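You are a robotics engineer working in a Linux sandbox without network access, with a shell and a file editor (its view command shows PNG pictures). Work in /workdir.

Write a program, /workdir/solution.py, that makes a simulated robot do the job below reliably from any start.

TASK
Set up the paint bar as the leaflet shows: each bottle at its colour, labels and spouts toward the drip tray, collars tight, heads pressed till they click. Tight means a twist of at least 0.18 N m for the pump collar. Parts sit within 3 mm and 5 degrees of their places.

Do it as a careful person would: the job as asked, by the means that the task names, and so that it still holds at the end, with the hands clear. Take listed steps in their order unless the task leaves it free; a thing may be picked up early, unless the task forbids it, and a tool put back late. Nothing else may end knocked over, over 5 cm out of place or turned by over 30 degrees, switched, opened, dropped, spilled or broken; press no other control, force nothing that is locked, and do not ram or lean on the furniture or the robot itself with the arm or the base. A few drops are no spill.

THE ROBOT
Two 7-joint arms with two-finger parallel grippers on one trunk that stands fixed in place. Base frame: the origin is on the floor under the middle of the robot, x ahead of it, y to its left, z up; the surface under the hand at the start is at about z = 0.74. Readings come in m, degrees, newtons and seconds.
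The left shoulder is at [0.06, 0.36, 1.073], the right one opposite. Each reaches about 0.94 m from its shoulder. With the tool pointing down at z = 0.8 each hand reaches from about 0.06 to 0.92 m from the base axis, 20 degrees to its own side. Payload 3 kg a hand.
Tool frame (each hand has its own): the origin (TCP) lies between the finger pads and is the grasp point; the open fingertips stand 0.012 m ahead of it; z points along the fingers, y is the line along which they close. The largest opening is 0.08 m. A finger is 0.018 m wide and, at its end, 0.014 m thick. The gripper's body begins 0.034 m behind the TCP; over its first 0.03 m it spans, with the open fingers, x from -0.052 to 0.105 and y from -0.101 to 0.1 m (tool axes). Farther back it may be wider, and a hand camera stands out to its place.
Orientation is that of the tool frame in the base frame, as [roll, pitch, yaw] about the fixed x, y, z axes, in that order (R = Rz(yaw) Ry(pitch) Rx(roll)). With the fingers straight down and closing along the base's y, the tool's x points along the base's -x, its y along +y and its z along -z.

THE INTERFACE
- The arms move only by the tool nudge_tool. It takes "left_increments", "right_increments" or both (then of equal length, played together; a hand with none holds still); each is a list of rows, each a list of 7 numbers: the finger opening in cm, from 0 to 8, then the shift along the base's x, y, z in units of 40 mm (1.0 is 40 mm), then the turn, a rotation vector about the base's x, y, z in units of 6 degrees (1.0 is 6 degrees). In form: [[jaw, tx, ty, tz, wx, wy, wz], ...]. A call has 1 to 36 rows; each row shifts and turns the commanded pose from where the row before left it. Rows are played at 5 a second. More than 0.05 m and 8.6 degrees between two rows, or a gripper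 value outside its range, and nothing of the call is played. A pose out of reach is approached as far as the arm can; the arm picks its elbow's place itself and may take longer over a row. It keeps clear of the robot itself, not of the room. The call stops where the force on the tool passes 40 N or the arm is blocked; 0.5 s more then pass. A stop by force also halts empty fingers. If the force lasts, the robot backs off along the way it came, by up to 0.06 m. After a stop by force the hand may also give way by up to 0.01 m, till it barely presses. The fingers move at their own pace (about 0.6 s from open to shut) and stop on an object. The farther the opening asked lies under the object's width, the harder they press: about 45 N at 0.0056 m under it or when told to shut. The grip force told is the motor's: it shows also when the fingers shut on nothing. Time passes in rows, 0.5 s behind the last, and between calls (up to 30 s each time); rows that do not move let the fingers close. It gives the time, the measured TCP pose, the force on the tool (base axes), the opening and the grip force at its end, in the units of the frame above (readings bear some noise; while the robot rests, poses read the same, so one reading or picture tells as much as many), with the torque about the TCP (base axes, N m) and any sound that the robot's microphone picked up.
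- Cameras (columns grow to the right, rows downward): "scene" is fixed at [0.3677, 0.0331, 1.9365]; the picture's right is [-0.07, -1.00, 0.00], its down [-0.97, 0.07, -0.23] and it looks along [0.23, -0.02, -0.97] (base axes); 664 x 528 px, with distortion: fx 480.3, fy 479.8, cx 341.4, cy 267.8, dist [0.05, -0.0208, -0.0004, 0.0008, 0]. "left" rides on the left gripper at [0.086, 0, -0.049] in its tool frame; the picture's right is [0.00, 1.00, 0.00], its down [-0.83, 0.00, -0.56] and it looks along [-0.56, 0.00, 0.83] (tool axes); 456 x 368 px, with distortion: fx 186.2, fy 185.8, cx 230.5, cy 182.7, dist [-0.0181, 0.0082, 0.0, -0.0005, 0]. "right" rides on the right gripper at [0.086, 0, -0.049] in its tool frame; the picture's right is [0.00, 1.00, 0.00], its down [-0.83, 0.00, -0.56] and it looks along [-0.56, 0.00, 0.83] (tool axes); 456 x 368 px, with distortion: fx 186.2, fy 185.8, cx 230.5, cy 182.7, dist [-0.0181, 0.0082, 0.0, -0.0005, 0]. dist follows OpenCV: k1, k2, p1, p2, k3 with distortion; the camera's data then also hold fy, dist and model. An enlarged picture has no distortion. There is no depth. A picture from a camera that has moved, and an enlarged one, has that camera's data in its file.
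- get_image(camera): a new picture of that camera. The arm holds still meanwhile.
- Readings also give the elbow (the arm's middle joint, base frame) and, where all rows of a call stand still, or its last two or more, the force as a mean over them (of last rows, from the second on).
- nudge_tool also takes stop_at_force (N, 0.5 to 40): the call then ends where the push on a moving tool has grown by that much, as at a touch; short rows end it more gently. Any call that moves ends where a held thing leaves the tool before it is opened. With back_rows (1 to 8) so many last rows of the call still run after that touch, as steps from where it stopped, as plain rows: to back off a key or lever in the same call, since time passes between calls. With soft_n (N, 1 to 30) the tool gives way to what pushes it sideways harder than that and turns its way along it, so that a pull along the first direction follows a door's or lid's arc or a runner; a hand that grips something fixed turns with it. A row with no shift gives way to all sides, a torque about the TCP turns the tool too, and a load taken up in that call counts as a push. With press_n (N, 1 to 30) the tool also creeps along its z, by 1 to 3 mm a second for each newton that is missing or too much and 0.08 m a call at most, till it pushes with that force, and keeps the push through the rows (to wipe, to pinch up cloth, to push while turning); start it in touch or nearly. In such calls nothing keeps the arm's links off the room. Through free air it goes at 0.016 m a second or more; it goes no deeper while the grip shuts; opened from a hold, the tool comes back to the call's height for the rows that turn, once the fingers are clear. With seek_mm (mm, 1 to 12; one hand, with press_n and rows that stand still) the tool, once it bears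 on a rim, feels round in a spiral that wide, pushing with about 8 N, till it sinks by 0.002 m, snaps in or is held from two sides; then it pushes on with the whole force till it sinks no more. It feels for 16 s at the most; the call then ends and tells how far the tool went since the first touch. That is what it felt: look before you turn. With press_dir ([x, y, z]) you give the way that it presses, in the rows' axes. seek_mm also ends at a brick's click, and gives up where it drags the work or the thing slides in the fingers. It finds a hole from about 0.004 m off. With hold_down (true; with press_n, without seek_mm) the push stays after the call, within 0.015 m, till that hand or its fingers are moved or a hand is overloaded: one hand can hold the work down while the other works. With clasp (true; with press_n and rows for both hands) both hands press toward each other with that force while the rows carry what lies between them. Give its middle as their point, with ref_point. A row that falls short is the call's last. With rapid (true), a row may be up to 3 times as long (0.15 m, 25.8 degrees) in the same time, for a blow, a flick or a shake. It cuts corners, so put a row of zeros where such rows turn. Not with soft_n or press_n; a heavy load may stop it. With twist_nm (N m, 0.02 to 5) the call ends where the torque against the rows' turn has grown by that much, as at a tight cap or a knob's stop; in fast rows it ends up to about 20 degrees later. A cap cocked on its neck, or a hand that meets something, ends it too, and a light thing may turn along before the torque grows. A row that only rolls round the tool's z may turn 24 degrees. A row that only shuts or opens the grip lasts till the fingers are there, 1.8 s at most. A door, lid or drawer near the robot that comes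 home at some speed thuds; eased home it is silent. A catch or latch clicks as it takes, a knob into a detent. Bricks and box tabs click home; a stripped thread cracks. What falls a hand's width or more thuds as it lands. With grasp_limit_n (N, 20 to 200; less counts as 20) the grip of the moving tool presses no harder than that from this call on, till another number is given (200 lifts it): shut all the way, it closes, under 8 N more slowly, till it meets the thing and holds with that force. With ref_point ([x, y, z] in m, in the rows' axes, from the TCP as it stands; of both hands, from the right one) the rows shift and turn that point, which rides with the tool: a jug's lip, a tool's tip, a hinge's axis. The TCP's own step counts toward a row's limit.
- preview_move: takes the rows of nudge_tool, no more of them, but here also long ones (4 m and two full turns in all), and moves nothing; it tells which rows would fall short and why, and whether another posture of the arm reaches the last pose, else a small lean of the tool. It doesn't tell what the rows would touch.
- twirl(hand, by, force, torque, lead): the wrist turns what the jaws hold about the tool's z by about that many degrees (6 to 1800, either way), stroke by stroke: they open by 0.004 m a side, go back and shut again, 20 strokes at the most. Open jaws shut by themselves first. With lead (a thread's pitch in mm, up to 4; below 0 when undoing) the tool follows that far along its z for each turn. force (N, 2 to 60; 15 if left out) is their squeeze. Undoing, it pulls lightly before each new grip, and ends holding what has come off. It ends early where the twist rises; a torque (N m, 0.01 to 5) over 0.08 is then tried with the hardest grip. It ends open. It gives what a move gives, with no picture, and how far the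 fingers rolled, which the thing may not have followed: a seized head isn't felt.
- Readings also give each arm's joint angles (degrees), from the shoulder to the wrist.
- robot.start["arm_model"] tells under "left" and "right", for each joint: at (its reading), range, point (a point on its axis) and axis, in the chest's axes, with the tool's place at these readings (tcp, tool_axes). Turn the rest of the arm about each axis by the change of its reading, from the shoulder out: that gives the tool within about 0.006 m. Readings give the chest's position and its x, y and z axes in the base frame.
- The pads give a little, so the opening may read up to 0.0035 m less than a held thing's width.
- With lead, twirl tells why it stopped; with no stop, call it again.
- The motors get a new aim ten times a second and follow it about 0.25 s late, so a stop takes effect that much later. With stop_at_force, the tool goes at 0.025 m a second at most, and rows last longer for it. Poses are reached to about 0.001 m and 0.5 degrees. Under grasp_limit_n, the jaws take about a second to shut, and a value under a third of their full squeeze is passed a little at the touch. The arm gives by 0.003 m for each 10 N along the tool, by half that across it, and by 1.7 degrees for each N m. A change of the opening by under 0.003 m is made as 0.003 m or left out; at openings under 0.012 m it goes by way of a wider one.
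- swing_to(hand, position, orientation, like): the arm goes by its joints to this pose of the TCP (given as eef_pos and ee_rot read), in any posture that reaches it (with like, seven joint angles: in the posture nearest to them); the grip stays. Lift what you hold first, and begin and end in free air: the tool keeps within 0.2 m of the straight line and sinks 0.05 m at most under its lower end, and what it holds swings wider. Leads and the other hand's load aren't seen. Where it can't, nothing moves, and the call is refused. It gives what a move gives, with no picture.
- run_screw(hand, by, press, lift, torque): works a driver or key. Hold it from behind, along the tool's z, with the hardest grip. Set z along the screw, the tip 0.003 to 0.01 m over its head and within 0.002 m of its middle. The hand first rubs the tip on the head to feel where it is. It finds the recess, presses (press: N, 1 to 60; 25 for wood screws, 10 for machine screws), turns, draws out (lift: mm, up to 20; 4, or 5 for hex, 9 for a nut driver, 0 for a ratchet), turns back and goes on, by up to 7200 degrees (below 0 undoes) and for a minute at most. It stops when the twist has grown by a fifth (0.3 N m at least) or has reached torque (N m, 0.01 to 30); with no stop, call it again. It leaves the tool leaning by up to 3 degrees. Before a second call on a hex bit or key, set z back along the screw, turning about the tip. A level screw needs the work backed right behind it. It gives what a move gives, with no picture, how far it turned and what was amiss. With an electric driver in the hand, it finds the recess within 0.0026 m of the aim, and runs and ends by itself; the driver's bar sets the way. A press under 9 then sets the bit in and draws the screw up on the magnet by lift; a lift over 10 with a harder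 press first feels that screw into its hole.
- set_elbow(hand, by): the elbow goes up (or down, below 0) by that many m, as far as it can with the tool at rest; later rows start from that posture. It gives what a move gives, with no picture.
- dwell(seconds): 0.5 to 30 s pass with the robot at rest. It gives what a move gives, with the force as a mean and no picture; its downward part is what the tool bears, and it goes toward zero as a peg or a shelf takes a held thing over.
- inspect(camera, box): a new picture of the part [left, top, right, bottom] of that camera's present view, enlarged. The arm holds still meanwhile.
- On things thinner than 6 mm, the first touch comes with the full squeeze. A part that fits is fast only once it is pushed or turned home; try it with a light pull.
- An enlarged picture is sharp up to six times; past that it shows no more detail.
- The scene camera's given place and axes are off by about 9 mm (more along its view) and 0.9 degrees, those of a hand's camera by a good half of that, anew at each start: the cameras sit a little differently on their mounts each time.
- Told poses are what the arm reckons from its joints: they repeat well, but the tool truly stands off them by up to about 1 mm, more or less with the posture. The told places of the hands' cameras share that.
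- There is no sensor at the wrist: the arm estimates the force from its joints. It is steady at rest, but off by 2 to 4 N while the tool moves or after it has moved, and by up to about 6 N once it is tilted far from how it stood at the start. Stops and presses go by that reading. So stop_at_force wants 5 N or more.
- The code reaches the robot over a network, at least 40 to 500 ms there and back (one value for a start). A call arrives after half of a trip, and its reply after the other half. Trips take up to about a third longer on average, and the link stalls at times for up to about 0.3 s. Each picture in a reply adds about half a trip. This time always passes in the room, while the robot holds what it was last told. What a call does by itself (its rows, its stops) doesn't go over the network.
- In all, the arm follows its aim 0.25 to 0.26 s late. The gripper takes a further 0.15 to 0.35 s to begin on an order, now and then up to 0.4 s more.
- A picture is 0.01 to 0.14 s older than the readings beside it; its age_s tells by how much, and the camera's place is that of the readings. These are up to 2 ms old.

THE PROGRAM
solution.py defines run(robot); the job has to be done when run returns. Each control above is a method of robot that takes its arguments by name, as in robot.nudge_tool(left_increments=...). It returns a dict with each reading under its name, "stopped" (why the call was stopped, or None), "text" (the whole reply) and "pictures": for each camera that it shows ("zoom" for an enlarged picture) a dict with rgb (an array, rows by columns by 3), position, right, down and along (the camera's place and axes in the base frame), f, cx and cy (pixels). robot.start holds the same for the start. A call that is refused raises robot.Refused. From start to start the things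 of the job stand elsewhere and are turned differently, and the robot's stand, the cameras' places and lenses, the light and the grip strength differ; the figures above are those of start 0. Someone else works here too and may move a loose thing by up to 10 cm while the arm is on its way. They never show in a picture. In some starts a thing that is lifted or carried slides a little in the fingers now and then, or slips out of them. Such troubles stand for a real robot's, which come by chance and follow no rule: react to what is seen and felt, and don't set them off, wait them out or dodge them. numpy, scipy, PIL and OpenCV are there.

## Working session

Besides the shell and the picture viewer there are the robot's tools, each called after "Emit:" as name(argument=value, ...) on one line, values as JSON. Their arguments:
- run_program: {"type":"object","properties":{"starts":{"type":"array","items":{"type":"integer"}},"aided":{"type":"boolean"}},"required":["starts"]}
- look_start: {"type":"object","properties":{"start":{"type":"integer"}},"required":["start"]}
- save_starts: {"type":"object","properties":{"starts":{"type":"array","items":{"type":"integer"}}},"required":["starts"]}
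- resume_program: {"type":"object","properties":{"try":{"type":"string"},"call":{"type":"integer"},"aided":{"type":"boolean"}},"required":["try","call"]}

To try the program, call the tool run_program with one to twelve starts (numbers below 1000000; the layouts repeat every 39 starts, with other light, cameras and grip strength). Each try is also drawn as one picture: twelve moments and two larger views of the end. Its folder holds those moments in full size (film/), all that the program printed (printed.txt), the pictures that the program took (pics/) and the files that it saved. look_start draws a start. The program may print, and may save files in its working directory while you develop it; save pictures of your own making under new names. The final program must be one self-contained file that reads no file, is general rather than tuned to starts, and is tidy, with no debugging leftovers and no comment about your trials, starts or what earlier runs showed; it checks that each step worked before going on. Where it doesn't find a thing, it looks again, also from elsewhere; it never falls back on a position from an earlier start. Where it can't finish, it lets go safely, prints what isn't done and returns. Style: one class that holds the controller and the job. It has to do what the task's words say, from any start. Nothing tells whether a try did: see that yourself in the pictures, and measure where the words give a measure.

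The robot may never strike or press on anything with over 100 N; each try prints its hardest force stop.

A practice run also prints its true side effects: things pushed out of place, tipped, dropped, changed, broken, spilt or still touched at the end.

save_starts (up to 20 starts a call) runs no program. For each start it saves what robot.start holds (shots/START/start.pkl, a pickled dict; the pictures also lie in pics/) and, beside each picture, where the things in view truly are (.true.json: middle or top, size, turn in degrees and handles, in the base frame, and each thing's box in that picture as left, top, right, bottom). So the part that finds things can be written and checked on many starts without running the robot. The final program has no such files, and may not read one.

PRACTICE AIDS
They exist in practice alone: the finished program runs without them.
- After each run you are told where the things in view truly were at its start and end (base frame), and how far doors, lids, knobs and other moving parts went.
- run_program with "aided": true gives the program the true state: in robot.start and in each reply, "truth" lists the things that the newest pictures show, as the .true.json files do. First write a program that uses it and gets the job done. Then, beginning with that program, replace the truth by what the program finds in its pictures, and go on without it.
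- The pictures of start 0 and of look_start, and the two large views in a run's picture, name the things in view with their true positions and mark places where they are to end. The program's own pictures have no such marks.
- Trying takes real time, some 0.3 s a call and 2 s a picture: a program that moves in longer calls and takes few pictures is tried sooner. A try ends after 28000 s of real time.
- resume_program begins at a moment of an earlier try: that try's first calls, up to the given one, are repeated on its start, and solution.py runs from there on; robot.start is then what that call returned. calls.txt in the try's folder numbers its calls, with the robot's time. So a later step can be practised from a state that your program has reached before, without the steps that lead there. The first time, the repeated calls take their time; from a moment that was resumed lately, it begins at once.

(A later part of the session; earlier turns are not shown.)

```bash
cd /workdir && sed -n 1,420p dev/p2_job.py
```

```text
# ---------------------------------------------------------------------------- grips and room

HANDS = {"left": 1, "right": -1}
ALL_ROUND = range(0, 360, 30)

# Where on a part the TCP goes, the headings and leans of the tool, the opening before, the width held
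# and how much less the grip is liked.
GRIPS = {
    "stand": [((0, 3.8, 34), (0, 180), (0, 15, 30, -15), 30, 10.7, 0)]
             + [((x, 30, 34), (90, 270), (0, 12), 44, 24, 0.5) for x in (-37, 37)],
    "tray": [((0, y, 20), (0, 180), (0, 15, 30), 18, 3, 0) for y in (-24.4, 24.4)]
            + [((x, 0, 20), (90, 270), (0, 15), 18, 3, 1.5) for x in (-106.4, 106.4)],
    "grate": [((x, 0, 23), (90, 270), (0, 15, 30), 20, 3.6, 0) for x in (-37, 37)]
             + [((x, 0, 28), (0, 180), (0, 15), 38, 24, 5) for x in (-37, 37)],
    "bottle": [((0, 0, 104), ALL_ROUND, (0, 15, 30), 50, 26.5, 0)],
    "barrel": [((0, 0, 17), ALL_ROUND, (0, 12, 24, 36), 36, 14, 0)],
    "collar": [((0, 0, 19), range(0, 360, 15), (0,), 52, 35, 0)],
    "head": [((0, 0, 22), (90, 270), (0, 12, 24), 46, 27, 0), ((0, 0, 22), (65, 115, 245, 295), (0, 12, 24), 46, 27, 1)],
}
DRAG_GRIPS = ([((x, 34, 34), (90, 270), (0, 12), 40, 19, 0) for x in (-108.5, 108.5)]
              + [((x, y, 34), (0, 180), (0, 15, 30), 30, 10.7, 1) for x in POCKETS for y in (3.8, 64.6)])


def make_seat(base, pose, turns=(0,), entry=0.0, rest=0.0):
    """On what and where a part sits, how it may be turned, and how far above that it enters and first rests."""
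    return SimpleNamespace(base=base, pose=pose, turns=turns, entry=entry, rest=rest)


def aimed(point, heading, lean=0.0):
    """A tool pose with the fingers down, the camera looking along the heading and leaning that way."""
    return shift(*point) @ turn(z=heading) @ turn(y=-lean) @ np.diag([-1.0, 1.0, -1.0, 1.0])


def heading_of(tool):
    return np.degrees(np.arctan2(-tool[..., 1, 0] - tool[..., 0, 1], tool[..., 1, 1] - tool[..., 0, 0]))


def make_grips(table):
    grips = []
    for point, headings, leans, opening, width, cost in table:
        for heading, lean in itertools.product(headings, leans):
            rise = 12 * np.cos(np.radians(lean)) + 10.5 * abs(np.sin(np.radians(lean))) - 12
            grips.append(SimpleNamespace(pose=aimed(point + rise * UP, heading, lean), opening=opening, width=width,
                                         cost=cost + abs(lean) / 12))
    return grips


@functools.lru_cache
def surface(kind):
    """Points on a part's edges and flat ends."""
    points = []
    for is_round, low, high in SOLIDS[kind]:
        if is_round:
            points += [ring(radius, z, 12)[0][0] for radius in (high[0], high[0] / 2) for z in (low[2], high[2])]
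            continue
        for gaps in ((6, 999, 999), (999, 6, 999), (999, 999, 12), (18, 18, 999)):
            ticks = [np.linspace(a, b, int((b - a) / gap) + 2) for a, b, gap in zip(low, high, gaps)]
            points.append(np.array(list(itertools.product(*ticks))))
    return np.vstack(points)


def gap_to(points, solids):
    """The least distance from the points to the solids."""
    least = 99.0
    for is_round, low, high in solids if len(points) else []:
        outside = np.maximum(low - points, points - high)
        if is_round:
            outside[:, :2] = np.c_[np.hypot(points[:, 0], points[:, 1]) - high[0], -np.ones(len(points))]
        least = min(least, np.sqrt((np.maximum(outside, 0.0) ** 2).sum(1).min()))
    return least


def lowest(pose, solids):
    return carry(pose, np.vstack([corners(solid) for solid in solids]))[:, 2].min()


def room_for(tool, opening, obstacles):
    """How far the gripper's body and its fingers stay from the obstacle points and the table."""
    points = carry(inverse(tool), obstacles)
    points = points[(np.abs(points[:, :2]) < 140).all(1) & (points[:, 2] < 40)]
    solids = [(is_round, np.r_[low[:2], min(low[2], -100)], high) for is_round, low, high in gripper_solids(opening)]
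    return [min(gap_to(points, group), lowest(tool, group) - TABLE) for group in (solids[:6], solids[6:])]


# ---------------------------------------------------------------------------- the controller and the job

FLAT = (5, 5, 2, 0.05, 0.05, 5)
TILTED = (5, 5, 5, 8, 8, 5)
SEEN = 0.5
PITCH, THREAD, TIGHT = 3.0, 900.0, 0.2
NATURAL_JOINTS = [-22, -20, 0, 135, 0, 65, -22]


class PaintBar:
    """Finds the parts with the hand cameras and puts them together in the leaflet's order."""

    def __init__(self, robot):
        self.robot, self.reading = robot, robot.start
        self.openings = dict.fromkeys(HANDS, 80.0)
        self.lenses = {hand: robot.start["pictures"][hand] for hand in HANDS}
        self.mounts = {hand: inverse(self.tool(hand)) @ self.told_camera(self.lenses[hand]) for hand in HANDS}
        self.slack = dict.fromkeys(HANDS, 6.0)
        chest = np.array(robot.start["chest position"])
        self.shoulders = {hand: 1000 * (chest + robot.start["arm_model"][hand]["point"][0]) for hand in HANDS}
        self.things = []
        self.stand, self.board, self.leaflet, self.tray, self.grate = (
            self.add(kind) for kind in ("stand", "board", "leaflet", "tray", "grate"))
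        self.bottles = [self.add("bottle", paint) for paint in PAINTS]
        self.collars = [self.add("collar") for _ in PAINTS]
        self.barrels = [self.add("barrel", base=self.board, pose=shift(x, 92.5, 96)) for x in RACK_PLACES]
        self.heads = [self.add("head", base=self.board, pose=shift(x, 12.5, 20)) for x in RACK_PLACES]
        self.pockets = {}

    # ------------------------------------------------------------------------ what is where

    def add(self, kind, paint=None, base=None, pose=None):
        """A thing's pose is counted from its base: another thing, a hand or, with none, the robot."""
        thing = SimpleNamespace(number=len(self.things), kind=kind, paint=paint, base=base, pose=pose, done=False,
                                name=f"{paint} {kind}" if paint else kind, shots=[], twists=[], fast=False)
        self.things.append(thing)
        return thing

    def frame(self, base):
        if base is None:
            return np.eye(4)
        return self.tool(base) if isinstance(base, str) else self.where(base)

    def where(self, thing):
        return self.frame(thing.base) @ thing.pose

    def set_where(self, thing, pose):
        thing.pose = inverse(self.frame(thing.base)) @ pose

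    def rebase(self, thing, base):
        pose = self.where(thing)
        thing.base = base
        self.set_where(thing, pose)

    def root(self, thing):
        return self.root(thing.base) if isinstance(thing.base, SimpleNamespace) else thing

    def held(self, hand):
        return next((thing for thing in self.things if thing.base == hand), None)

    def others(self, *left_out):
        """The things that have been found and are in no hand."""
        return [thing for thing in self.things if self.root(thing).pose is not None
                and not isinstance(thing.base, str) and not any(thing is other for other in left_out)]

    def obstacles(self, *left_out):
        return np.vstack([carry(self.where(thing), surface(thing.kind)) for thing in self.others(*left_out)]
                         + [np.zeros((1, 3))])

    def safe_height(self):
        return 18 + max([TABLE + 136] + [carry(self.where(thing), surface(thing.kind))[:, 2].max()
                                         for thing in self.others(self.leaflet)])

    # ------------------------------------------------------------------------ moving the arms

    def tool(self, hand):
        pose = shift(*(1000 * np.array(self.reading[hand + "_eef_pos"])))
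        pose[:3, :3] = Rotation.from_euler("xyz", self.reading[hand + "_ee_rot"], degrees=True).as_matrix()
        return pose

    def width(self, hand):
        return 1000 * self.reading[hand + "_width"]

    def posture(self, hand, tool):
        """The wrist's distance from the shoulder, the heading at the middle of its roll, and the roll."""
        arm, fingers = tool[..., :3, 3] - self.shoulders[hand], tool[..., :3, 2]
        flange = arm - 207 * fingers
        along = (flange * fingers).sum(-1)
        reach = np.hypot(along, np.linalg.norm(np.cross(flange, fingers), axis=-1) - 88)
        middle = np.degrees(np.arctan2(arm[..., 1], arm[..., 0])) - 45 * HANDS[hand]
        return reach, middle, wrap(heading_of(tool) - middle)

    def strain(self, hand, tool):
        """How awkward a tool pose is for the arm; infinite where it is out of reach."""
        reach, _, roll = self.posture(hand, tool)
        cost = (np.maximum(reach - 660, 0) / 22) ** 2 + (np.maximum(np.abs(roll) - 110, 0) / 25) ** 2
        return np.where((reach < 710) & (reach > 240) & (np.abs(roll) < 148), cost, np.inf)

    def route(self, hand, start, goal, pace, spin=8.0):
        """Poses from start to goal, turning the way that keeps the wrist within its range."""
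        ends = []
        for pose in (start, goal):
            heading = sum(self.posture(hand, pose)[1:])
            ends.append(np.r_[pose[:3, 3], heading, rotvec(pose @ inverse(aimed((0, 0, 0), heading)))])
        span = ends[1] - ends[0]
        count = np.ceil(max(np.linalg.norm(span[:3]) / pace, (abs(span[3]) + np.linalg.norm(span[4:])) / spin))
        return [shift(*value[:3]) @ turn(*value[4:]) @ aimed((0, 0, 0), value[3])
                for value in np.linspace(*ends, int(count) + 1)[1:]]

    def drive(self, hand, poses, opening=None, rest=1, **guard):
        """Leads the tool through the poses.  False if something stopped it."""
        if opening is not None:
            self.openings[hand] = opening
        steps = [difference(pose, before) for before, pose in zip([self.tool(hand)] + poses, poses)]
        rows = [[self.openings[hand] / 10] + (step / (40, 40, 40, 6, 6, 6)).tolist()
                for step in steps + [np.zeros(6)] * rest]
        for first in range(0, len(rows), 36):
            self.reading = self.robot.nudge_tool(**{hand + "_increments": rows[first:first + 36]}, **guard)
            load = self.held(hand)
            if load and self.width(hand) < load.width / 2:
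                self.rebase(load, None)
                raise RuntimeError(f"the {load.name} has slipped out of the fingers")
            if self.reading["stopped"]:
                return False
        return True

    def move(self, hand, goal, pace, **options):
        return self.drive(hand, self.route(hand, self.tool(hand), goal, pace), **options)

    def rise(self, hand, height, pace=10):
        if not self.move(hand, self.within_reach(hand, shift(z=height) @ self.tool(hand)), pace):
            raise RuntimeError("the hand was stopped on its way up")

    def settle(self, hand, goal):
        """A short move in free air, corrected until the readings agree with the goal."""
        for gain in (1.0, 0.6, 0.6):
            miss = difference(goal, self.tool(hand))
            if np.linalg.norm(miss[:3]) < 0.5 and np.linalg.norm(miss[3:]) < 0.25:
                return
            if not self.move(hand, nudged(self.tool(hand), gain * miss), 8):
                raise RuntimeError("the hand was stopped above its goal")
        if np.linalg.norm(difference(goal, self.tool(hand))[:3]) > 2:
            raise RuntimeError("the arm falls short of its goal")

    def lower(self, hand, goal, pace=3.0, force=7):
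        """Goes to the goal gently, ending at a touch.  Returns how far above it the tool is."""
        self.move(hand, goal, pace, stop_at_force=force)
        return self.tool(hand)[2, 3] - goal[2, 3]

    def set_jaws(self, hand, opening, squeeze=200):
        self.drive(hand, [], opening=opening, rest=3, grasp_limit_n=squeeze)

    def within_reach(self, hand, tool):
        inward = unit((self.shoulders[hand] - tool[:3, 3]) * (1, 1, 0))
        while self.posture(hand, tool)[0] > 712:
            tool = shift(*(2 * inward)) @ tool
        return tool

    def underside(self, hand, tool):
        """The height of the lowest point of the gripper and what it holds."""
        load = self.held(hand)
        heights = [lowest(tool, gripper_solids(self.openings[hand]))]
        return min(heights + ([lowest(tool @ load.pose, SOLIDS[load.kind])] if load else []))

    def room_along(self, hand, poses):
        obstacles, load = self.obstacles(), self.held(hand)
        gaps = [min(room_for(pose, self.openings[hand], obstacles)) for pose in poses]
        if load:
            gaps += [gap_to(carry(inverse(pose @ load.pose), obstacles), SOLIDS[load.kind]) for pose in poses]
        return min(gaps, default=99.0)

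    def travel(self, hand, goal, opening=None, height=None):
        """Goes up, across above all things, and down to the goal."""
        if opening is not None:
            self.openings[hand] = opening
        start, pace = self.tool(hand), 25 if self.held(hand) else 40
        for extra in range(0, 181, 20):
            floor = (height or self.safe_height()) + extra
            up, over = (self.within_reach(hand, shift(z=max(0, floor - self.underside(hand, pose))) @ pose)
                        for pose in (start, goal))
            across = self.route(hand, up, over, pace)
            if self.room_along(hand, across[::2]) > 9:
                break
        if not self.drive(hand, self.route(hand, start, up, pace) + across + self.route(hand, over, goal, 15)):
            raise RuntimeError("the hand was stopped on its way")
        if abs(self.reading[hand + "_joint angles"][2]) > 25:
            self.reading = self.robot.set_elbow(hand=hand, by=0.3)

    def park(self, hand):
        goal = aimed((470, 530 * HANDS[hand], TABLE + 380), 0)
        if np.linalg.norm(self.tool(hand)[:3, 3] - goal[:3, 3]) > 20:
            self.travel(hand, goal)
        if abs(self.reading[hand + "_joint angles"][2]) > 25:
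            self.reading = self.robot.swing_to(hand=hand, position=self.reading[hand + "_eef_pos"],
                                               orientation=self.reading[hand + "_ee_rot"], like=NATURAL_JOINTS)

    def use(self, hand):
        """Gets the other hand out of the way."""
        self.park(next(other for other in HANDS if other != hand))

    # ------------------------------------------------------------------------ looking

    @staticmethod
    def told_camera(picture):
        pose = shift(*(1000 * np.array(picture["position"])))
        pose[:3, :3] = Rotation.from_matrix(np.c_[picture["right"], picture["down"], picture["along"]]).as_matrix()
        return pose

    def camera(self, shot):
        return shot.tool @ self.mounts[shot.hand]

    def shoot(self, hand, things=(), margin=14.0):
        """A picture from where the hand is: enlarged round the things, or whole."""
        if things:
            lens = self.lenses[hand]
            size = np.array(lens["rgb"].shape[1::-1])
            points = carry(inverse(self.tool(hand) @ self.mounts[hand]),
                           np.vstack([carry(self.where(thing), surface(thing.kind)) for thing in things]))
            depth = np.maximum(points[:, 2:], 40.0)
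            low, high = (np.clip((lens["cx"], lens["cy"]) + lens["f"] * bound((points[:, :2] + pad) / depth, axis=0),
                                 0, size) for bound, pad in ((np.min, -margin), (np.max, margin)))
            half = max(((high - low) / size).max(), 1 / 6) * size / 2
            middle = np.clip((low + high) / 2, half, size - half)
            reply = self.robot.inspect(camera=hand, box=np.rint(np.r_[middle - half, middle + half]).astype(int).tolist())
        else:
            reply = self.robot.get_image(camera=hand)
        self.reading = {**self.reading, **reply}
        shot = make_shot(reply["pictures"]["zoom" if things else hand], hand, self.tool(hand), self.width(hand),
                         self.mounts[hand], self.slack[hand])
        load = self.held(hand)
        shot.load = [(load, self.where(load))] if load else []
        return shot

    def views(self, thing, shots):
        """Each shot with its camera and the solids that may hide the thing in it."""
        near = [(other, self.where(other)) for other in self.others(thing, self.leaflet)
                if np.linalg.norm(self.where(other)[:2, 3] - self.where(thing)[:2, 3]) < 280]
        return [(shot, self.camera(shot),
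                 [(pose, SOLIDS[other.kind]) for other, pose in near + shot.load if other is not thing])
                for shot in shots]

    def vantages(self, hand, thing, count, slant=22, sideways=(0,), liked=None):
        """Tool poses from which the camera sees the thing well, from differing sides."""
        points = carry(self.where(thing), surface(thing.kind))
        points = points[points[:, 2] > points[:, 2].max() - 60]
        middle = (points.min(0) + points.max(0)) / 2
        radius = np.linalg.norm(points - middle, axis=1).max()
        points = points[::len(points) // 40 + 1]
        blockers = [(inverse(self.where(other)), SOLIDS[other.kind]) for other in self.others(thing, self.leaflet)
                    if np.linalg.norm(self.where(other)[:2, 3] - middle[:2]) < 230]
        floor, sheet, options = self.safe_height() + 2, carry(self.where(self.leaflet), surface("leaflet")), []
        for heading, lean, aside in itertools.product(range(0, 360, 20), (0, 15, 30), sideways):
            ray = aimed((0, 0, 0), heading, slant + lean)[:3, 2]
            tool = aimed((0, 0, 0), heading, lean)
            tool[:3, 3] = middle - max(150, 2 * radius) * ray + aside * tool[:3, 1] - carry(tool, self.mounts[hand][:3, 3])
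            tool = shift(*(-ray * max(0, floor - self.underside(hand, tool)) / -ray[2])) @ tool
            cost = float(self.strain(hand, tool)) + lean / 10
            if np.isfinite(cost) and min(room_for(tool, 80, sheet)) > 25:
                eye = (tool @ self.mounts[hand])[:3, 3]
                blocked = np.any([hidden(carry(back, points), carry(back, eye), solids) for back, solids in blockers]
                                 + [np.zeros(len(points), bool)], axis=0)
                cost += 10 * blocked.mean() + abs(self.posture(hand, tool)[2] - self.posture(hand, self.tool(hand))[2]) / 150
                cost += 0 if liked is None else abs(wrap(heading - liked)) / 15
                options.append((cost, heading, aside, tool))
        if not options:
            raise RuntimeError(f"the {hand} camera can't get a view of the {thing.name}")
        chosen, apart = [], min(90, 300 / count)
        for number in range(count):
            chosen.append(min(options, key=lambda option: option[0] + 9 * (option[2] != sideways[number % len(sideways)])
                              + sum(8 * max(0, 1 - abs(wrap(option[1] - other[1])) / apart) for other in chosen)))
        return sorted((option[3] for option in chosen), key=lambda tool: self.posture(hand, tool)[2])

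    def look_at(self, hand, thing, count, margin=14.0, **wishes):
        self.use(hand)
        shots = []
        for tool in self.vantages(hand, thing, count, **wishes):
            self.travel(hand, tool, opening=None if self.held(hand) else 80)
            shots.append(self.shoot(hand, [thing], margin))
        return shots

    def fit(self, thing, shots, radius, yaws=(0,)):
        """Looks for the thing's outline within radius of where it should be, and takes what it finds."""
        views, pose = self.views(thing, shots), self.where(thing)
        poses, spread = [nudged(pose, (0, 0, 0, 0, 0, yaw)) for yaw in yaws], FLAT
        if thing.kind in ("barrel", "head"):
            spread = (5, 5, 3, 1, 1, 5)
        if thing.base is None:
            spread, poses = (5, 5, 0.3, 0.05, 0.05, 5), [shift(z=TABLE - pose[2, 3]) @ other for other in poses]
        if thing.kind == "collar" and thing.base is None:
            spread = TILTED
            poses = [shift(*pose[:2, 3], TABLE + z) for z in (0, 6)]
            poses += [shift(*pose[:2, 3], TABLE + 5) @ turn(*(15 * turn(z=way)[:3, 0])) for way in range(0, 360, 45)]
        if radius:
            pose = search_edges(thing.kind, poses, views, radius)
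        pose, _, share = fit_edges(thing.kind, pose, views, spread)
        if share > SEEN:
            self.set_where(thing, pose)
            thing.shots = shots
        return share > SEEN

    def measure(self, hand, thing, radius=10, **wishes):
        yaws = (0,) if thing.kind in ("barrel", "collar") else np.arange(-6, 7, 1.5)
        return self.fit(thing, self.look_at(hand, thing, 2, **wishes), radius, yaws)

    def locate(self, hand, thing):
        """Measures the thing from close by, looking over the whole table again if it isn't there."""
        for _ in range(2):
            if self.measure(hand, thing):
                return
            self.survey()
        if not self.measure(hand, thing, 16, slant=32):
            raise RuntimeError(f"the {thing.name} can't be found")

    def still_there(self, thing, shot):
        """Whether one more picture shows the thing where it was measured; if so it adds to the measure."""
        before = self.where(thing)
        pose, _, share = fit_edges(thing.kind, before, self.views(thing, [shot]), (3, 3, 0.5, 0.5, 0.5, 3), (8, 6, 4, 3, 2))
        return share > SEEN and np.linalg.norm(difference(pose, before)[:3]) < 2 and self.fit(thing, thing.shots + [shot], 0)

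    def survey(self, refine=True):
        """Looks over the whole table with both cameras and finds all that lies loose on it."""
        shots = []
        for hand, side in HANDS.items():
            if self.held(hand) is None:
                self.use(hand)
                for x, y, heading in ((470, 420, 0), (470, 100, 0), (700, 100, 80), (700, 440, -80)):
                    self.travel(hand, aimed((x, side * y, TABLE + 370), side * heading), opening=80)
                    shots.append(self.shoot(hand))
                self.park(hand)
        for shot in shots:
            shot.shares = colour_shares(shot, self.camera(shot))
        loose = [thing for thing in self.things if thing.base is None]
        for kind, paint in dict.fromkeys((thing.kind, thing.paint) for thing in loose):
            self.spot([thing for thing in loose if (thing.kind, thing.paint) == (kind, paint)], shots)
```

```bash
cd /workdir && sed -n 420,900p dev/p2_job.py
```

```text
            self.spot([thing for thing in loose if (thing.kind, thing.paint) == (kind, paint)], shots)
        if refine:
            self.refine(shots)
        return shots

    def spot(self, things, shots):
        """Puts things of one sort at the best matches of their colours."""
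        kind = things[0].kind
        yaws = {"bottle": (0,), "collar": (0,), "tray": range(0, 180, 4), "grate": range(0, 180, 4)}.get(kind, range(0, 360, 6))
        score, places, best_yaws = find_pattern(colour_pattern(kind, things[0].paint), shots, list(map(self.camera, shots)),
                                                ((280, 1020), (-640, 680)), yaws)
        for thing in things:
            peak = np.unravel_index(score.argmax(), score.shape)
            if score[peak] < 0.35:
                raise RuntimeError(f"the {thing.name} is nowhere to be seen")
            thing.pose = shift(*places[peak], TABLE) @ turn(z=best_yaws[peak])
            score[np.linalg.norm(places - places[peak], axis=2) < 32] = -1

    def refine(self, shots):
        for thing in self.things:
            if thing.base is None and thing.kind != "collar":
                yaws = range(0, 90, 6) if thing.kind == "bottle" else np.arange(-6, 7, 1.5)
                self.fit(thing, shots, 70 if thing is self.leaflet else 16, yaws)

    def calibrate(self, hand):
        """Finds how the camera sits on the hand, from views of the stand from many sides."""
        shots = self.look_at(hand, self.stand, 6, margin=25, sideways=(-60, 60))
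        views, pose = self.views(self.stand, shots), self.where(self.stand)
        pose[2, 3] = TABLE
        pose = search_edges("stand", [nudged(pose, (0, 0, 0, 0, 0, yaw)) for yaw in np.arange(-6, 7, 1.5)], views, 16)
        pose, correction, share = fit_edges("stand", pose, views, (20, 20, 0.01, 0.01, 0.01, 5),
                                            (16, 14, 12, 10, 8, 6, 5, 4, 3, 2, 2), [6, 6, 6, 0.7, 0.7, 0.7])
        if share < 0.65:
            raise RuntimeError("the stand isn't where it was seen")
        self.stand.pose, self.mounts[hand], self.slack[hand] = pose, self.mounts[hand] @ correction, 1.5
        return shots

    def read_strips(self, shots):
        """Which pocket bears which colour."""
        evidence = np.zeros((3, 3))
        for shot in shots:
            shares = colour_shares(shot, self.camera(shot))
            for column, x in enumerate(POCKETS):
                points = carry(inverse(self.camera(shot)) @ self.where(self.stand), line((x - 18, 3, 42), (x + 18, 3, 42), 9)[0])
                evidence[:, column] += [sample(shares[paint], project(shot, points)[None]).mean() for paint in PAINTS]
        order = max(itertools.permutations(range(3)), key=lambda order: evidence[range(3), order].sum())
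        if evidence[range(3), order].min() < 1:
            raise RuntimeError("the colours on the stand can't be read")
        self.pockets = {paint: POCKETS[column] for paint, column in zip(PAINTS, order)}

    def label_turn(self, bottle, shots):
        """By how much the bottle's frame must be turned for its front to be the label; None if not seen yet."""
        area = np.array(list(itertools.product(np.linspace(-13, 13, 7), [-24.3], np.linspace(49, 69, 6))))
        paleness = {}
        for quarter in range(0, 360, 90):
            face = self.where(bottle) @ turn(z=quarter)
            points, pale = carry(face, area), []
            for shot, camera, blockers in self.views(bottle, shots):
                if unit(camera[:3, 3] - points.mean(0)) @ face[:3, 1] < -0.25:
                    pixels = project(shot, carry(inverse(camera), points))[None]
                    seen = sample(shot.free, pixels)[0] > 0.99
                    for place, solids in blockers:
                        seen &= ~hidden(carry(inverse(place), points), carry(inverse(place), camera[:3, 3]), solids, -2)
                    colours = sample(shot.image, pixels)[0][seen]
                    pale += list(colours.min(1) > 0.68 * colours.max(1))
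            if len(pale) > 20:
                paleness[quarter] = np.mean(pale)
        labels = [quarter for quarter, share in paleness.items() if share > 0.4]
        if len(labels) == 1:
            return labels[0]
        unseen = [quarter for quarter in range(0, 360, 90) if quarter not in paleness]
        return unseen[0] if len(unseen) == 1 and not labels else None

    def find_label(self, hand, bottle):
        shots = list(bottle.shots)
        for count in (0, 3, 5):
            shots += self.look_at(hand, bottle, count, slant=40) if count else []
            quarter = self.label_turn(bottle, shots)
            if quarter is not None:
                bottle.pose = bottle.pose @ turn(z=quarter)
                return
        raise RuntimeError(f"the label of the {bottle.name} can't be made out")

    # ------------------------------------------------------------------------ planning

    def seats(self):
        """Each part in its turn, with its seat."""
        yield self.tray, make_seat(self.stand, shift(0, RECESS_Y, 10), (0, 180), 6)
        yield self.grate, make_seat(self.tray, shift(z=3), (0, 180), 13)
        for bottle in self.bottles:
            yield bottle, make_seat(self.stand, shift(self.pockets[bottle.paint], POCKET_Y, 12), (0,), 30)
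        for bottle, barrel in zip(self.bottles, self.barrels):
            yield barrel, make_seat(bottle, shift(z=112), ALL_ROUND, 85)
        for barrel, collar in zip(self.barrels, self.collars):
            yield collar, make_seat(barrel, shift(z=-12), ALL_ROUND, 52, 7.5)
        for barrel, head in zip(self.barrels, self.heads):
            yield head, make_seat(barrel, shift(z=26), (0,), 14, 10.5)

    def goal(self, seat, yaw=0.0):
        """Where a part is to end: upright, and turned like the stand (the grate like its tray)."""
        if seat.base in (None, self.board):
            return self.frame(seat.base) @ seat.pose
        like = self.tray if seat.base is self.tray else self.stand
        return shift(*(self.where(seat.base) @ seat.pose)[:3, 3]) @ turn(z=yaw_of(self.where(like)) + yaw)

    def plan(self, thing, seat, hands=HANDS, grips=None):
        """The hand, grip and final turn with which the thing is best taken and put on its seat, or None."""
        grips, start = grips or make_grips(GRIPS[thing.kind]), self.where(thing)
        holds = np.array([grip.pose for grip in grips])
        goals = np.array([shift(z=seat.rest) @ self.goal(seat, yaw) for yaw in seat.turns])
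        picks, places = start @ holds, goals[None] @ holds[:, None]
        options = []
        for hand in hands:
            costs = np.maximum(self.strain(hand, picks), self.strain(hand, shift(z=self.lift_for(thing)) @ picks))[:, None]
            costs = costs + np.maximum(self.strain(hand, places), self.strain(hand, shift(z=seat.entry - seat.rest + 20) @ places))
            costs += np.abs(self.posture(hand, picks)[2][:, None] - self.posture(hand, places)[2]) / 200
            costs += np.array([grip.cost for grip in grips])[:, None]
            options += [(costs[index], hand, index) for index in zip(*np.nonzero(np.isfinite(costs)))]
        obstacles, best, weighed = self.obstacles(thing), None, 0

        @functools.lru_cache(None)
        def crowding(number, place=None):
            tool = picks[number] if place is None else places[number, place]
            body, fingers = np.min([room_for(shift(z=z) @ tool, grips[number].opening, obstacles) for z in (0, 30)], axis=0)
            return (max(0, 22 - body) / 7) ** 2 + (max(0, 5 - fingers) / 3) ** 2 if body > 4 and fingers > 0.5 else np.inf

        for cost, hand, (number, place) in sorted(options):
            if best and (cost > best.cost or weighed > 12):
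                break
            if np.isfinite(crowding(number)) and np.isfinite(crowding(number, place)):
                cost, weighed = cost + crowding(number) + crowding(number, place), weighed + 1
                if best is None or cost < best.cost:
                    best = SimpleNamespace(cost=cost, hand=hand, grip=grips[number], yaw=seat.turns[place])
        return best

    @staticmethod
    def lift_for(thing):
        return 100 if thing.kind == "barrel" else 30

    def trouble_at(self, place):
        """How awkward the whole job would be with the stand at that place."""
        kept = [(thing.base, thing.pose) for thing in self.things]
        self.stand.pose, total = place, 0.0
        for thing, seat in self.seats():
            plan = self.plan(thing, seat)
            total += plan.cost if plan else 60
            thing.base, thing.pose = seat.base, seat.pose
        for thing, (base, pose) in zip(self.things, kept):
            thing.base, thing.pose = base, pose
        return total

    def stand_places(self):
        """Free places for the stand that both arms reach, the likeliest first."""
        start, obstacles = self.where(self.stand), self.obstacles(self.stand)
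        obstacles = np.unique(np.rint(obstacles[:, :2] / 6) * 6, axis=0)
        tools = np.array([aimed((x, POCKET_Y, 190), 0) for x in POCKETS])
        ranked = []
        for x, y, yaw in itertools.product(range(440, 781, 20), range(-200, 201, 20), range(-90, 91, 15)):
            place = shift(x, y, TABLE) @ turn(z=yaw_of(start) + yaw)
            reach = max(self.posture(hand, place @ tools)[0].max() for hand in HANDS)
            if reach < 700:
                gap = np.maximum(np.abs((obstacles - (x, y)) @ place[:2, :2]) - (118, 70), 0)
                gap = np.sqrt((gap ** 2).sum(1).min())
                if gap > 12:
                    effort = np.linalg.norm(place[:2, 3] - start[:2, 3]) / 60 + abs(yaw) / 25
                    ranked.append((effort + (max(0, reach - 650) / 12) ** 2 + (max(0, 60 - gap) / 12) ** 2, effort, place))
        chosen = []
        for _, effort, place in sorted(ranked, key=lambda item: item[0]):
            if len(chosen) < 5 and all(np.abs(difference(place, other) / (45, 45, 1, 1, 1, 25)).max() > 1 for _, other in chosen):
                chosen.append((effort, place))
        return chosen

    # ------------------------------------------------------------------------ taking and putting

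    def take(self, thing, plan):
        hand, grip = plan.hand, plan.grip
        top = carry(self.where(thing), surface(thing.kind))[:, 2].max()
        clear = top - (self.where(thing) @ grip.pose)[2, 3] + 18
        self.travel(hand, shift(z=clear + 25) @ self.where(thing) @ grip.pose, opening=grip.opening)
        if not self.still_there(thing, self.shoot(hand, [thing], 8)):
            raise RuntimeError(f"the {thing.name} has moved")
        target = self.where(thing) @ grip.pose
        self.settle(hand, shift(z=clear) @ target)
        if self.lower(hand, target, 5) > 2:
            raise RuntimeError(f"the fingers met something above the {thing.name}")
        self.settle(hand, target)
        self.set_jaws(hand, 0)
        if not max(grip.width - 4, 0.8) < self.width(hand) < grip.width + 2.5:
            raise RuntimeError(f"the fingers missed the {thing.name}")
        thing.width, thing.origin = self.width(hand), make_seat(thing.base, thing.pose, (0,), self.lift_for(thing) - 20)
        self.rebase(thing, hand)

    def check_hold(self, hand, thing, shot):
        """Measures how the thing lies between the fingers, in which it may have slid down or turned."""
        views, pose, tool = self.views(thing, [shot]), self.where(thing), self.tool(hand)
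        level, windows = shift(*tool[:3, 3]) @ turn(z=heading_of(tool)), (8, 6, 4, 3, 2, 2)
        best, _, merit = fit_edges(thing.kind, pose, views, (0.7, 0.5, 0.5, 1, 1, 0.7), windows, frame=tool)
        for drop, pitch in itertools.product(range(0, 13, 3), (0, -6, 6) if merit < 0.6 else (0,)):
            guess = shift(z=-drop) @ level @ turn(y=pitch) @ inverse(level) @ pose
            guess, _, share = fit_edges(thing.kind, guess, views, (0.7, 0.5, 3, 1, 3, 0.7), windows, frame=level)
            if share - 0.04 - (drop + abs(pitch)) / 100 > merit:
                best, merit = guess, share - 0.04 - (drop + abs(pitch)) / 100
        if merit < 0.4:
            raise RuntimeError(f"the {thing.name} has shifted in the fingers")
        self.set_where(thing, best)

    def put(self, thing, seat, hand, yaw=0.0):
        """Carries the thing over its seat, looks at both, and lowers it until it rests."""
        def tool_for(height):
            return shift(z=height) @ self.goal(seat, yaw) @ inverse(thing.pose)

        leeway = min(5.0, (seat.entry - seat.rest) / 2 + 0.5)
        for _ in range(4):
            self.travel(hand, tool_for(seat.entry + 20))
            self.check_hold(hand, thing, self.shoot(hand, [thing], 12))
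            if seat.base and not self.still_there(seat.base, self.shoot(hand, [seat.base], 8)):
                self.locate(hand, seat.base)
                continue
            self.settle(hand, tool_for(seat.entry + 4))
            if self.lower(hand, tool_for(seat.rest + 3)) < 1.5:
                self.lower(hand, tool_for(seat.rest - 1.5), 1.5)
            if self.tool(hand)[2, 3] - tool_for(seat.rest)[2, 3] < leeway:
                return
            self.move(hand, tool_for(seat.entry + 20), 8)
        raise RuntimeError(f"the {thing.name} doesn't go into its place")

    def release(self, hand, opening, base=None):
        thing = self.held(hand)
        if thing:
            self.rebase(thing, base)
        self.set_jaws(hand, opening)
        self.rise(hand, 50)

    def tighten(self, hand, collar):
        """Screws the collar down stroke by stroke, until the twist has risen and stays up.

        The squeeze is limited, so that the fingers slip on a tight collar and spare its thread.
        """
        centre = self.where(collar.base)[:3, 3] + 11 * UP
        middle, twists = self.posture(hand, aimed(centre, 0))[1], collar.twists
        for _ in range(6):
            self.set_jaws(hand, 44)
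            start = aimed(centre + (0 if twists else 2.5) * UP, middle + 144)
            self.move(hand, start, 5)
            self.settle(hand, start)
            self.set_jaws(hand, 0, squeeze=35)
            if abs(self.width(hand) - 34) > 3:
                raise RuntimeError("the collar isn't between the fingers")
            for angle in range(24, 289, 24):
                if not self.move(hand, shift(z=-PITCH * angle / 360) @ start @ turn(z=angle), 5):
                    raise RuntimeError("the hand was stopped while turning the collar")
                twists.append(self.reading[hand + "_ft_torque"][2])
                if 24 * len(twists) > THREAD + 60 and np.mean(twists[-4:]) - np.median(twists[:30]) > TIGHT:
                    self.drive(hand, [self.tool(hand) @ turn(z=-3)])
                    return
        raise RuntimeError("the collar doesn't get tight")

    def press(self, hand):
        """Presses straight down until a click is heard."""
        for _ in range(14):
            going = self.drive(hand, [shift(z=-2) @ self.tool(hand)])
            if "snap" in self.reading["text"] or "click" in self.reading["text"]:
                return
            if not going or self.reading[hand + "_wrist_force"][2] > 37:
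                break
        raise RuntimeError("the head doesn't click")

    def sits(self, thing, seat):
        """Whether the thing was last seen where it is to end."""
        pose = self.where(thing)
        miss = difference(pose, self.goal(seat))
        turned = min(abs(wrap(yaw_of(pose) - yaw_of(self.goal(seat, yaw)))) for yaw in seat.turns)
        return (np.linalg.norm(miss[:2]) < 2.5 and abs(miss[2]) < 2 and tilt_of(pose) < 3
                and (turned < 4 or seat.turns == ALL_ROUND))

    def check_seat(self, hand, thing, seat, yaw):
        liked = yaw_of(self.where(self.stand)) + 90 if thing.kind == "bottle" else None
        self.set_where(thing, self.goal(seat, yaw))
        if not (self.measure(hand, thing, 4, liked=liked, slant=35 if thing.kind == "bottle" else 26) and self.sits(thing, seat)):
            raise RuntimeError(f"the {thing.name} doesn't sit right")

    def install(self, thing, seat):
        plan = self.plan(thing, seat)
        hand = plan.hand if plan else min(HANDS, key=lambda hand: np.linalg.norm(self.where(thing)[:3, 3] - self.shoulders[hand]))
        self.locate(hand, seat.base)
        self.locate(hand, thing)
        if thing.kind == "bottle":
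            self.find_label(hand, thing)
        if self.sits(thing, seat) and (thing.fast or thing.kind not in ("collar", "head")):
            return
        plan = self.plan(thing, seat, [hand])
        if plan is None:
            raise RuntimeError(f"there is no way to take the {thing.name} to its place")
        self.take(thing, plan)
        if not (thing.twists or thing.fast):
            self.rise(hand, self.lift_for(thing), 6)
            self.put(thing, seat, hand, plan.yaw)
        self.rebase(thing, seat.base)
        if thing.kind == "collar":
            self.tighten(hand, thing)
        if thing.kind == "head":
            self.press(hand)
        thing.fast = thing.kind in ("collar", "head")
        self.release(hand, plan.grip.opening)
        self.check_seat(hand, thing, seat, plan.yaw)

    def let_go(self):
        """Leaves both hands empty and clear; what is still held goes back to where it came from."""
        for hand in HANDS:
            thing = self.held(hand)
            if thing:
                self.put(thing, thing.origin, hand)
            if thing or self.underside(hand, self.tool(hand)) < self.safe_height() - 10:
                self.release(hand, min(80, max(self.openings[hand], self.width(hand) + 14)), thing and thing.origin.base)

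    def persist(self, step, *arguments):
        """Does a step; after a mishap it lets go, and begins the step again."""
        for tries_left in range(4, -1, -1):
            try:
                self.let_go()
                return step(*arguments)
            except (RuntimeError, self.robot.Refused) as trouble:
                print(trouble)
                if not tries_left:
                    raise

    # ------------------------------------------------------------------------ the job

    def shift_stand(self, place):
        plan = self.plan(self.stand, make_seat(None, place))
        if plan is None:
            raise RuntimeError("the stand is out of reach")
        hand = plan.hand
        self.locate(hand, self.stand)
        self.take(self.stand, plan)
        self.rise(hand, 12, 3)
        self.travel(hand, shift(z=12) @ place @ inverse(self.stand.pose), height=TABLE + 12)
        self.lower(hand, shift(z=-1) @ place @ inverse(self.stand.pose), 2, 14)
        self.release(hand, plan.grip.opening)

    def set_up(self):
        shots = self.survey(refine=False)
        for hand in HANDS:
            close = self.calibrate(hand)
        self.read_strips(close)
        self.refine(shots)
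        options = [(self.trouble_at(place) + effort + 6, place) for effort, place in self.stand_places()]
        cost, place = min(options + [(self.trouble_at(self.stand.pose), None)], key=lambda option: option[0])
        if place is not None:
            self.shift_stand(place)
            for hand in HANDS:
                self.calibrate(hand)

    def run(self):
        try:
            self.persist(self.set_up)
            for thing, seat in self.seats():
                self.persist(self.install, thing, seat)
                thing.done = True
        except (RuntimeError, self.robot.Refused) as trouble:
            print("Stopped:", trouble)
            return
        for hand in HANDS:
            self.park(hand)


def run(robot):
    PaintBar(robot).run()
```

```bash
cd /workdir && cat dev/p3_dev.py dev/build.sh dev/rl.py dev/sum.py dev/lg.sh dev/truth.py; sed -n 1,40p dev/mont.py
```

```text
# ======== development only ========
import time as _time, pickle as _pickle, traceback as _tb, os as _os
np.set_printoptions(suppress=True, precision=1, linewidth=220)
_OUT = open('out.txt', 'w'); _S = SimpleNamespace(truth=[], n=0, t=0, depth=0, calls=0, job=None, fits=[], shots={})
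def _log(*a): print(f'{_S.calls:3d} {_S.t:5.0f} ' + ' ' * _S.depth, *a, file=_OUT, flush=True)
_OFF = dict(stand=(0,0,21),tray=(0,0,8),grate=(0,0,12.5),bottle=(0,0,56),barrel=(0,0,-22.5),collar=(0,0,8.5),head=(0,-25,14),board=(0,0,48),leaflet=(0,0,133))
def _vs(kind, pose):
    c = carry(pose, _OFF[kind]); ts = [t for t in _S.truth if (kind in t['name'] if kind != 'stand' else t['name'].endswith('stand'))]
    if not ts: return ''
    t = min(ts, key=lambda t: np.linalg.norm(np.array(t['centre']) * 1000 - c))
    sym = dict(tray=180, grate=180, bottle=90).get(kind, 360)
    y = '' if kind in ('barrel', 'collar') else f" dyaw {(yaw_of(pose) - t['yaw'] + sym / 2) % sym - sym / 2:.1f}"
    return f"err {c - np.array(t['centre']) * 1000}{y} tilt {tilt_of(pose):.1f}/{t['tilt']}"
class _Robot:
    def __init__(s, r): s.r = r; s.start = r.start; s.Refused = r.Refused
    def __getattr__(s, name):
        def call(**k):
            _S.calls += 1; r = getattr(s.r, name)(**k); _S.t = r.get('t', _S.t)
            for t in r.get('truth') or []:
                _S.truth = [o for o in _S.truth if not (o['name'] == t['name'] and (not o['name'].startswith('pump') or np.linalg.norm(np.subtract(o['centre'], t['centre'])) < .02))] + [t]
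            heard = [x for x in r['text'].split('\n') if x.startswith('heard')]
            if name == 'nudge_tool':
                h = 'left' if 'left_increments' in k else 'right'
                if r['stopped'] or heard or 'twist_nm' in k or 'stop_at_force' in k or _S.loud:
                    _log('  .', h, len(k[h + '_increments']), np.array(r[h + '_eef_pos']) * 1000, 'F', r[h + '_wrist_force'], 'T', r[h + '_ft_torque'], 'w', r[h + '_width'], (r['stopped'] or '')[:90], heard or '')
            elif name in ('swing_to',) or heard: _log('  .', name, heard)
            if name in ('set_elbow', 'swing_to') and abs(r[k['hand'] + '_joint angles'][2]) > 45: _log('  . joints', r[k['hand'] + '_joint angles'])
            if 'out of reach' in r['text'] and name == 'nudge_tool': _log('  . SHORT', [x for x in r['text'].split('\n') if 'out of reach' in x][0][:200])
            return r
        return call
_S.loud = _S.quiet = False
_fit_edges = fit_edges
def fit_edges(kind, pose, views, *a, **k):
    p, m, q = _fit_edges(kind, pose, views, *a, **k)
    if _S.quiet: return p, m, q
    _S.n += 1
    _log(f'  fit#{_S.n} {kind} n{len(views)} q {q:.2f} at {p[:3, 3]} {yaw_of(p):.1f} step {difference(p, pose)}', _vs(kind, p), *([f'mount {difference(m, np.eye(4)).round(2).tolist()}'] if np.abs(m - np.eye(4)).max() > .01 else []))
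    ims = []
    _S.fits.append(dict(n=_S.n, kind=kind, prior=pose, result=p, q=q, args=(a, k), truth=[t for t in _S.truth if kind in t['name']], views=[(shot.call, cam, [(pp, next(n for n in SOLIDS if SOLIDS[n] is ss)) for pp, ss in bl]) for shot, cam, bl in views]))
    for shot, cam, bl in views[-3:]:
        im = np.clip(shot.image, 0, 255).astype(np.uint8)[..., ::-1].copy(); im[shot.free < .5] //= 2
        e = edge_samples(kind, p, shot, cam @ m, bl)
        if len(e.pixels):
            g, ok = nearest_edges(shot, e, 2)
            for u, kk in zip(e.pixels, ok & (abs(g) < np.maximum(1.2, .4 * e.scale))): cv2.circle(im, tuple((u * 8).round().astype(int).tolist()), 8, (0, 255, 0) if kk else (0, 0, 255), -1, cv2.LINE_AA, 3)
        ims.append(cv2.resize(im, (456, 368)))
    cv2.imwrite(f'fit{_S.n:03d}.jpg', np.hstack(ims), [1, 88])
    return p, m, q
def _short(v):
    if isinstance(v, SimpleNamespace):
        if hasattr(v, 'grip'): return f'plan({v.hand} cost {v.cost:.1f} at {v.grip.pose[:3, 3]} head {heading_of(v.grip.pose):.0f} lean {180 - tilt_of(v.grip.pose):.0f} yaw {v.yaw})'
        return getattr(v, 'name', '') + str(getattr(v, 'number', ''))
    if isinstance(v, np.ndarray) and v.shape == (4, 4): return f'{v[:3, 3]}/{yaw_of(v):.0f}'
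    if isinstance(v, list): return f'[{len(v)}]'
    return f'{v:.1f}' if isinstance(v, float) else str(v)
def _trace(name, loud=False):
    f = getattr(PaintBar, name)
    def g(self, *a, **k):
        _log(name, *map(_short, a)); _S.depth += 1; was = _S.loud; _S.loud = loud or was
        try: r = f(self, *a, **k)
        except RuntimeError as e:
            if not hasattr(e, 'told'): _log('!!', e); e.told = 1
            raise
        finally: _S.depth -= 1; _S.loud = was
        if r is not None and not isinstance(r, list): _log(' ->', _short(r))
        return r
    setattr(PaintBar, name, g)
for _n in 'survey calibrate install let_goX take put check_seat find_label shift_stand recover set_aside stand_up drag_stand'.split():
    if hasattr(PaintBar, _n): _trace(_n)
_trace('press', True); _trace('tighten')
_tight = PaintBar.tighten
def _tight2(self, hand, c):
    try: _tight(self, hand, c)
    finally: _log('  twists', ' '.join(f'{100 * t:.0f}' for t in c.twists))
PaintBar.tighten = _tight2
_hold = PaintBar.check_hold
def _hold2(self, hand, thing, shot):
    before = self.where(thing); _S.quiet = 1
    try: _hold(self, hand, thing, shot)
    finally: _S.quiet = 0; fit_edges(thing.kind, self.where(thing), self.views(thing, [shot]), [.01] * 6, (2,)); _log('  hold moved', difference(self.where(thing), before))
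PaintBar.check_hold = _hold2
_shoot = PaintBar.shoot
def _shoot2(self, *a, **k):
    s = _shoot(self, *a, **k); s.call = _S.calls
    _S.shots[s.call] = dict(hand=s.hand, tool=s.tool, f=s.f, centre=s.centre, camera=self.camera(s), width=self.width(s.hand), truth=list(_S.truth), jpg=cv2.imencode('.jpg', np.clip(s.image + .5, 0, 255).astype(np.uint8), [1, 97, cv2.IMWRITE_JPEG_SAMPLING_FACTOR, cv2.IMWRITE_JPEG_SAMPLING_FACTOR_444])[1], free=cv2.imencode('.png', (s.free * 255).astype(np.uint8))[1])
    return s
PaintBar.shoot = _shoot2
def run(robot):
    t0 = _time.time(); job = PaintBar(_Robot(robot))
    try: job.run()
    except Exception: _log(_tb.format_exc()); raise
    finally: _pickle.dump((_S.fits, _S.shots), open('fits.pkl', 'wb')); _log('end; real', round(_time.time() - t0), 'cpu', round(_time.process_time()))
#!/bin/bash
cd /workdir; if [ "$1" = final ]; then cat dev/p1_vision.py dev/p2_job.py > solution.py; else cat dev/p1_vision.py dev/p2_job.py dev/p3_dev.py > solution.py; fi; python3 -m py_compile solution.py && wc -l solution.py
import pickle, sys, numpy as np, cv2
from types import SimpleNamespace
exec(open('/workdir/dev/p1_vision.py').read()); exec(open('/workdir/dev/p2_job.py').read())
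np.set_printoptions(suppress=True, precision=1, linewidth=200)
OFF = dict(stand=(0,0,21),tray=(0,0,8),grate=(0,0,12.5),bottle=(0,0,56),barrel=(0,0,-22.5),collar=(0,0,8.5),head=(0,-25,14),board=(0,0,48),leaflet=(0,0,133))
def load(run):
    fits, shots = pickle.load(open(f'/workdir/runs/{run}/fits.pkl', 'rb'))
    cache = {}
    def shot(c):
        if c not in cache:
            d = shots[c]; cache[c] = SimpleNamespace(**{**d, 'image': cv2.imdecode(d['jpg'], 1).astype(np.float32), 'free': cv2.imdecode(d['free'], 0).astype(np.float32) / 255}, call=c)
        return cache[c]
    for f in fits: f['V'] = lambda f=f: [(shot(c), cam, [(p, SOLIDS[n]) for p, n in bl]) for c, cam, bl in f['views']]
    return {f['n']: f for f in fits}, shot, shots
def err(f, pose):
    c = carry(pose, OFF[f['kind']]); ts = [t for t in f['truth'] if f['kind'] != 'stand' or t['name'].endswith('stand')]
    if not ts: return np.full(3, np.nan)
    t = min(ts, key=lambda t: np.linalg.norm(np.array(t['centre']) * 1000 - c)); return c - np.array(t['centre']) * 1000
def overlay(kind, p, view, k=1):
    shot, cam, bl = view
    im = np.clip(shot.image, 0, 255).astype(np.uint8)[..., ::-1].copy(); im[shot.free < .5] //= 2
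    im = cv2.resize(im, None, fx=k, fy=k, interpolation=cv2.INTER_CUBIC)
    e = edge_samples(kind, p, shot, cam, bl)
    if len(e.pixels):
        g, ok = nearest_edges(shot, e, 2)
        for u, kk in zip(e.pixels, ok & (abs(g) < np.maximum(1.2, .4 * e.scale))): cv2.circle(im, tuple((((u + .5) * k - .5) * 8).round().astype(int).tolist()), 8, (0, 255, 0) if kk else (0, 0, 255), -1, cv2.LINE_AA, 3)
    return im
def sheet(ims, cols, path='/tmp/m.png'):
    ims = list(ims) + [np.zeros_like(ims[0])] * (-len(ims) % cols)
    cv2.imwrite(path, np.vstack([np.hstack(ims[i:i + cols]) for i in range(0, len(ims), cols)]))
def groups(kind, pose, views, w=6):
    """median residual (mm) per run of samples with the same z and radius"""
    out = {}
    for shot, cam, bl in views:
        e = edge_samples(kind, pose, shot, cam, bl)
        if not len(e.pixels): continue
        pts, _ = outline(kind, carry(inverse(pose), cam[:3, 3])); px = project(shot, carry(inverse(cam) @ pose, pts))
        g, ok = nearest_edges(shot, e, w); centre = px.mean(0)
        for u, n, gg, o, sc in zip(e.pixels, e.normals, g, ok, e.scale):
            p = pts[np.abs(px - u).sum(1).argmin()]
            if o: out.setdefault(round(p[2]), []).append(gg / sc * np.sign(n @ (u - centre)))
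    return out
import sys,re,glob
for d in sorted(glob.glob(f'/workdir/runs/{sys.argv[1]}_start*'), key=lambda d:int(d.split('start')[1])):
    L=open(d+'/out.txt').read().split('\n'); print('==',d.split('/')[-1], L[-2].strip()); cur=''
    for l in L:
        if re.search(r'install |shift_stand',l): cur=' '.join(l.split()[2:5])
        m=re.search(r'hold moved \[(.*)\]',l)
        big=m and max(abs(float(v)) for v in m.group(1).split())>1.5
        if '!!' in l or 'SHORT' in l or 'joints' in l or 'Traceback' in l or big or ('heard' in l and 'snap' not in l) or ('survey' in l and not l.startswith('  0')): print(f'  [{cur}]',' '.join(l.split())[:150])
#!/bin/bash
# lg.sh RUN from to  (call numbers)
awk -v a=$2 -v b=$3 '$1>=a && $1<=b' /workdir/runs/$1/out.txt | sed 's/stopped in row/STOP/; s/(\(right\|left\) hand): the force on.*//; s/step \[[^]]*\]//' | tr -s ' ' | cut -c1-150
import numpy as np, pickle, json, glob
from scipy.spatial.transform import Rotation as Rot
def kind_of(n):
    for k in('stand','tray','grate','barrel','collar','head','board','leaflet','yellow','blue','green'):
        if k in n: return k
OFF=dict(stand=(0,0,21),tray=(0,0,8),grate=(0,0,12.5),yellow=(0,0,56),blue=(0,0,56),green=(0,0,56),barrel=(0,0,-22.5),collar=(0,0,8.5),head=(0,-25,14),board=(0,0,48),leaflet=(0,0,133))
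def tpose(t):
    k=kind_of(t['name']); T=np.eye(4); T[:3,:3]=Rot.from_euler('z',t['yaw'],degrees=True).as_matrix()
    T[:3,3]=np.array(t['centre'])*1000-T[:3,:3]@OFF[k]; return T
def merge(lists):
    out=[]
    for L in lists:
        for t in L or []:
            if not any(o['name']==t['name'] and np.linalg.norm(np.subtract(o['centre'],t['centre']))<.01 for o in out): out.append(t)
    return out
def surveys():
    for f in sorted(glob.glob('/workdir/runs/012_start*/log.pkl')):
        L=pickle.load(open(f,'rb')); yield f.split('/')[-2],[l for l in L if l['tag']=='survey'],merge([l['truth'] for l in L])
def starts():
    for s in list(range(20))+list(range(39,59)):
        st=pickle.load(open(f'/workdir/shots/{s}/start.pkl','rb'))
        T=merge([json.load(open(f'/workdir/shots/{s}/pics/000_{c}.true.json'))['things'] for c in('scene','left','right')])
        yield s,[dict(cam=h,pic=st['pictures'][h],pose=(np.array(st[h+'_eef_pos']),Rot.from_euler('xyz',st[h+'_ee_rot'],degrees=True).as_matrix())) for h in('left','right')],T
import cv2, numpy as np, sys
def mont(files, out, cols=3, scale=1.0, crop=None):
    ims=[]
    for f in files:
        im=cv2.imread(f) if isinstance(f,str) else f
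        if crop: im=im[crop[1]:crop[3],crop[0]:crop[2]]
        im=cv2.resize(im,None,fx=scale,fy=scale,interpolation=cv2.INTER_AREA if scale<1 else cv2.INTER_CUBIC)
        if isinstance(f,str): cv2.putText(im,'/'.join(f.split('/')[-3:]).replace('pics/',''),(3,14),0,0.45,(0,255,255),1)
        ims.append(im)
    h=max(i.shape[0] for i in ims); w=max(i.shape[1] for i in ims)
    rows=(len(ims)+cols-1)//cols
    M=np.zeros((rows*h,cols*w,3),np.uint8)
    for k,i in enumerate(ims): M[k//cols*h:k//cols*h+i.shape[0],k%cols*w:k%cols*w+i.shape[1]]=i
    cv2.imwrite(out,M)
if __name__=='__main__':
    mont(sys.argv[4:],sys.argv[1],int(sys.argv[2]),float(sys.argv[3]))
```

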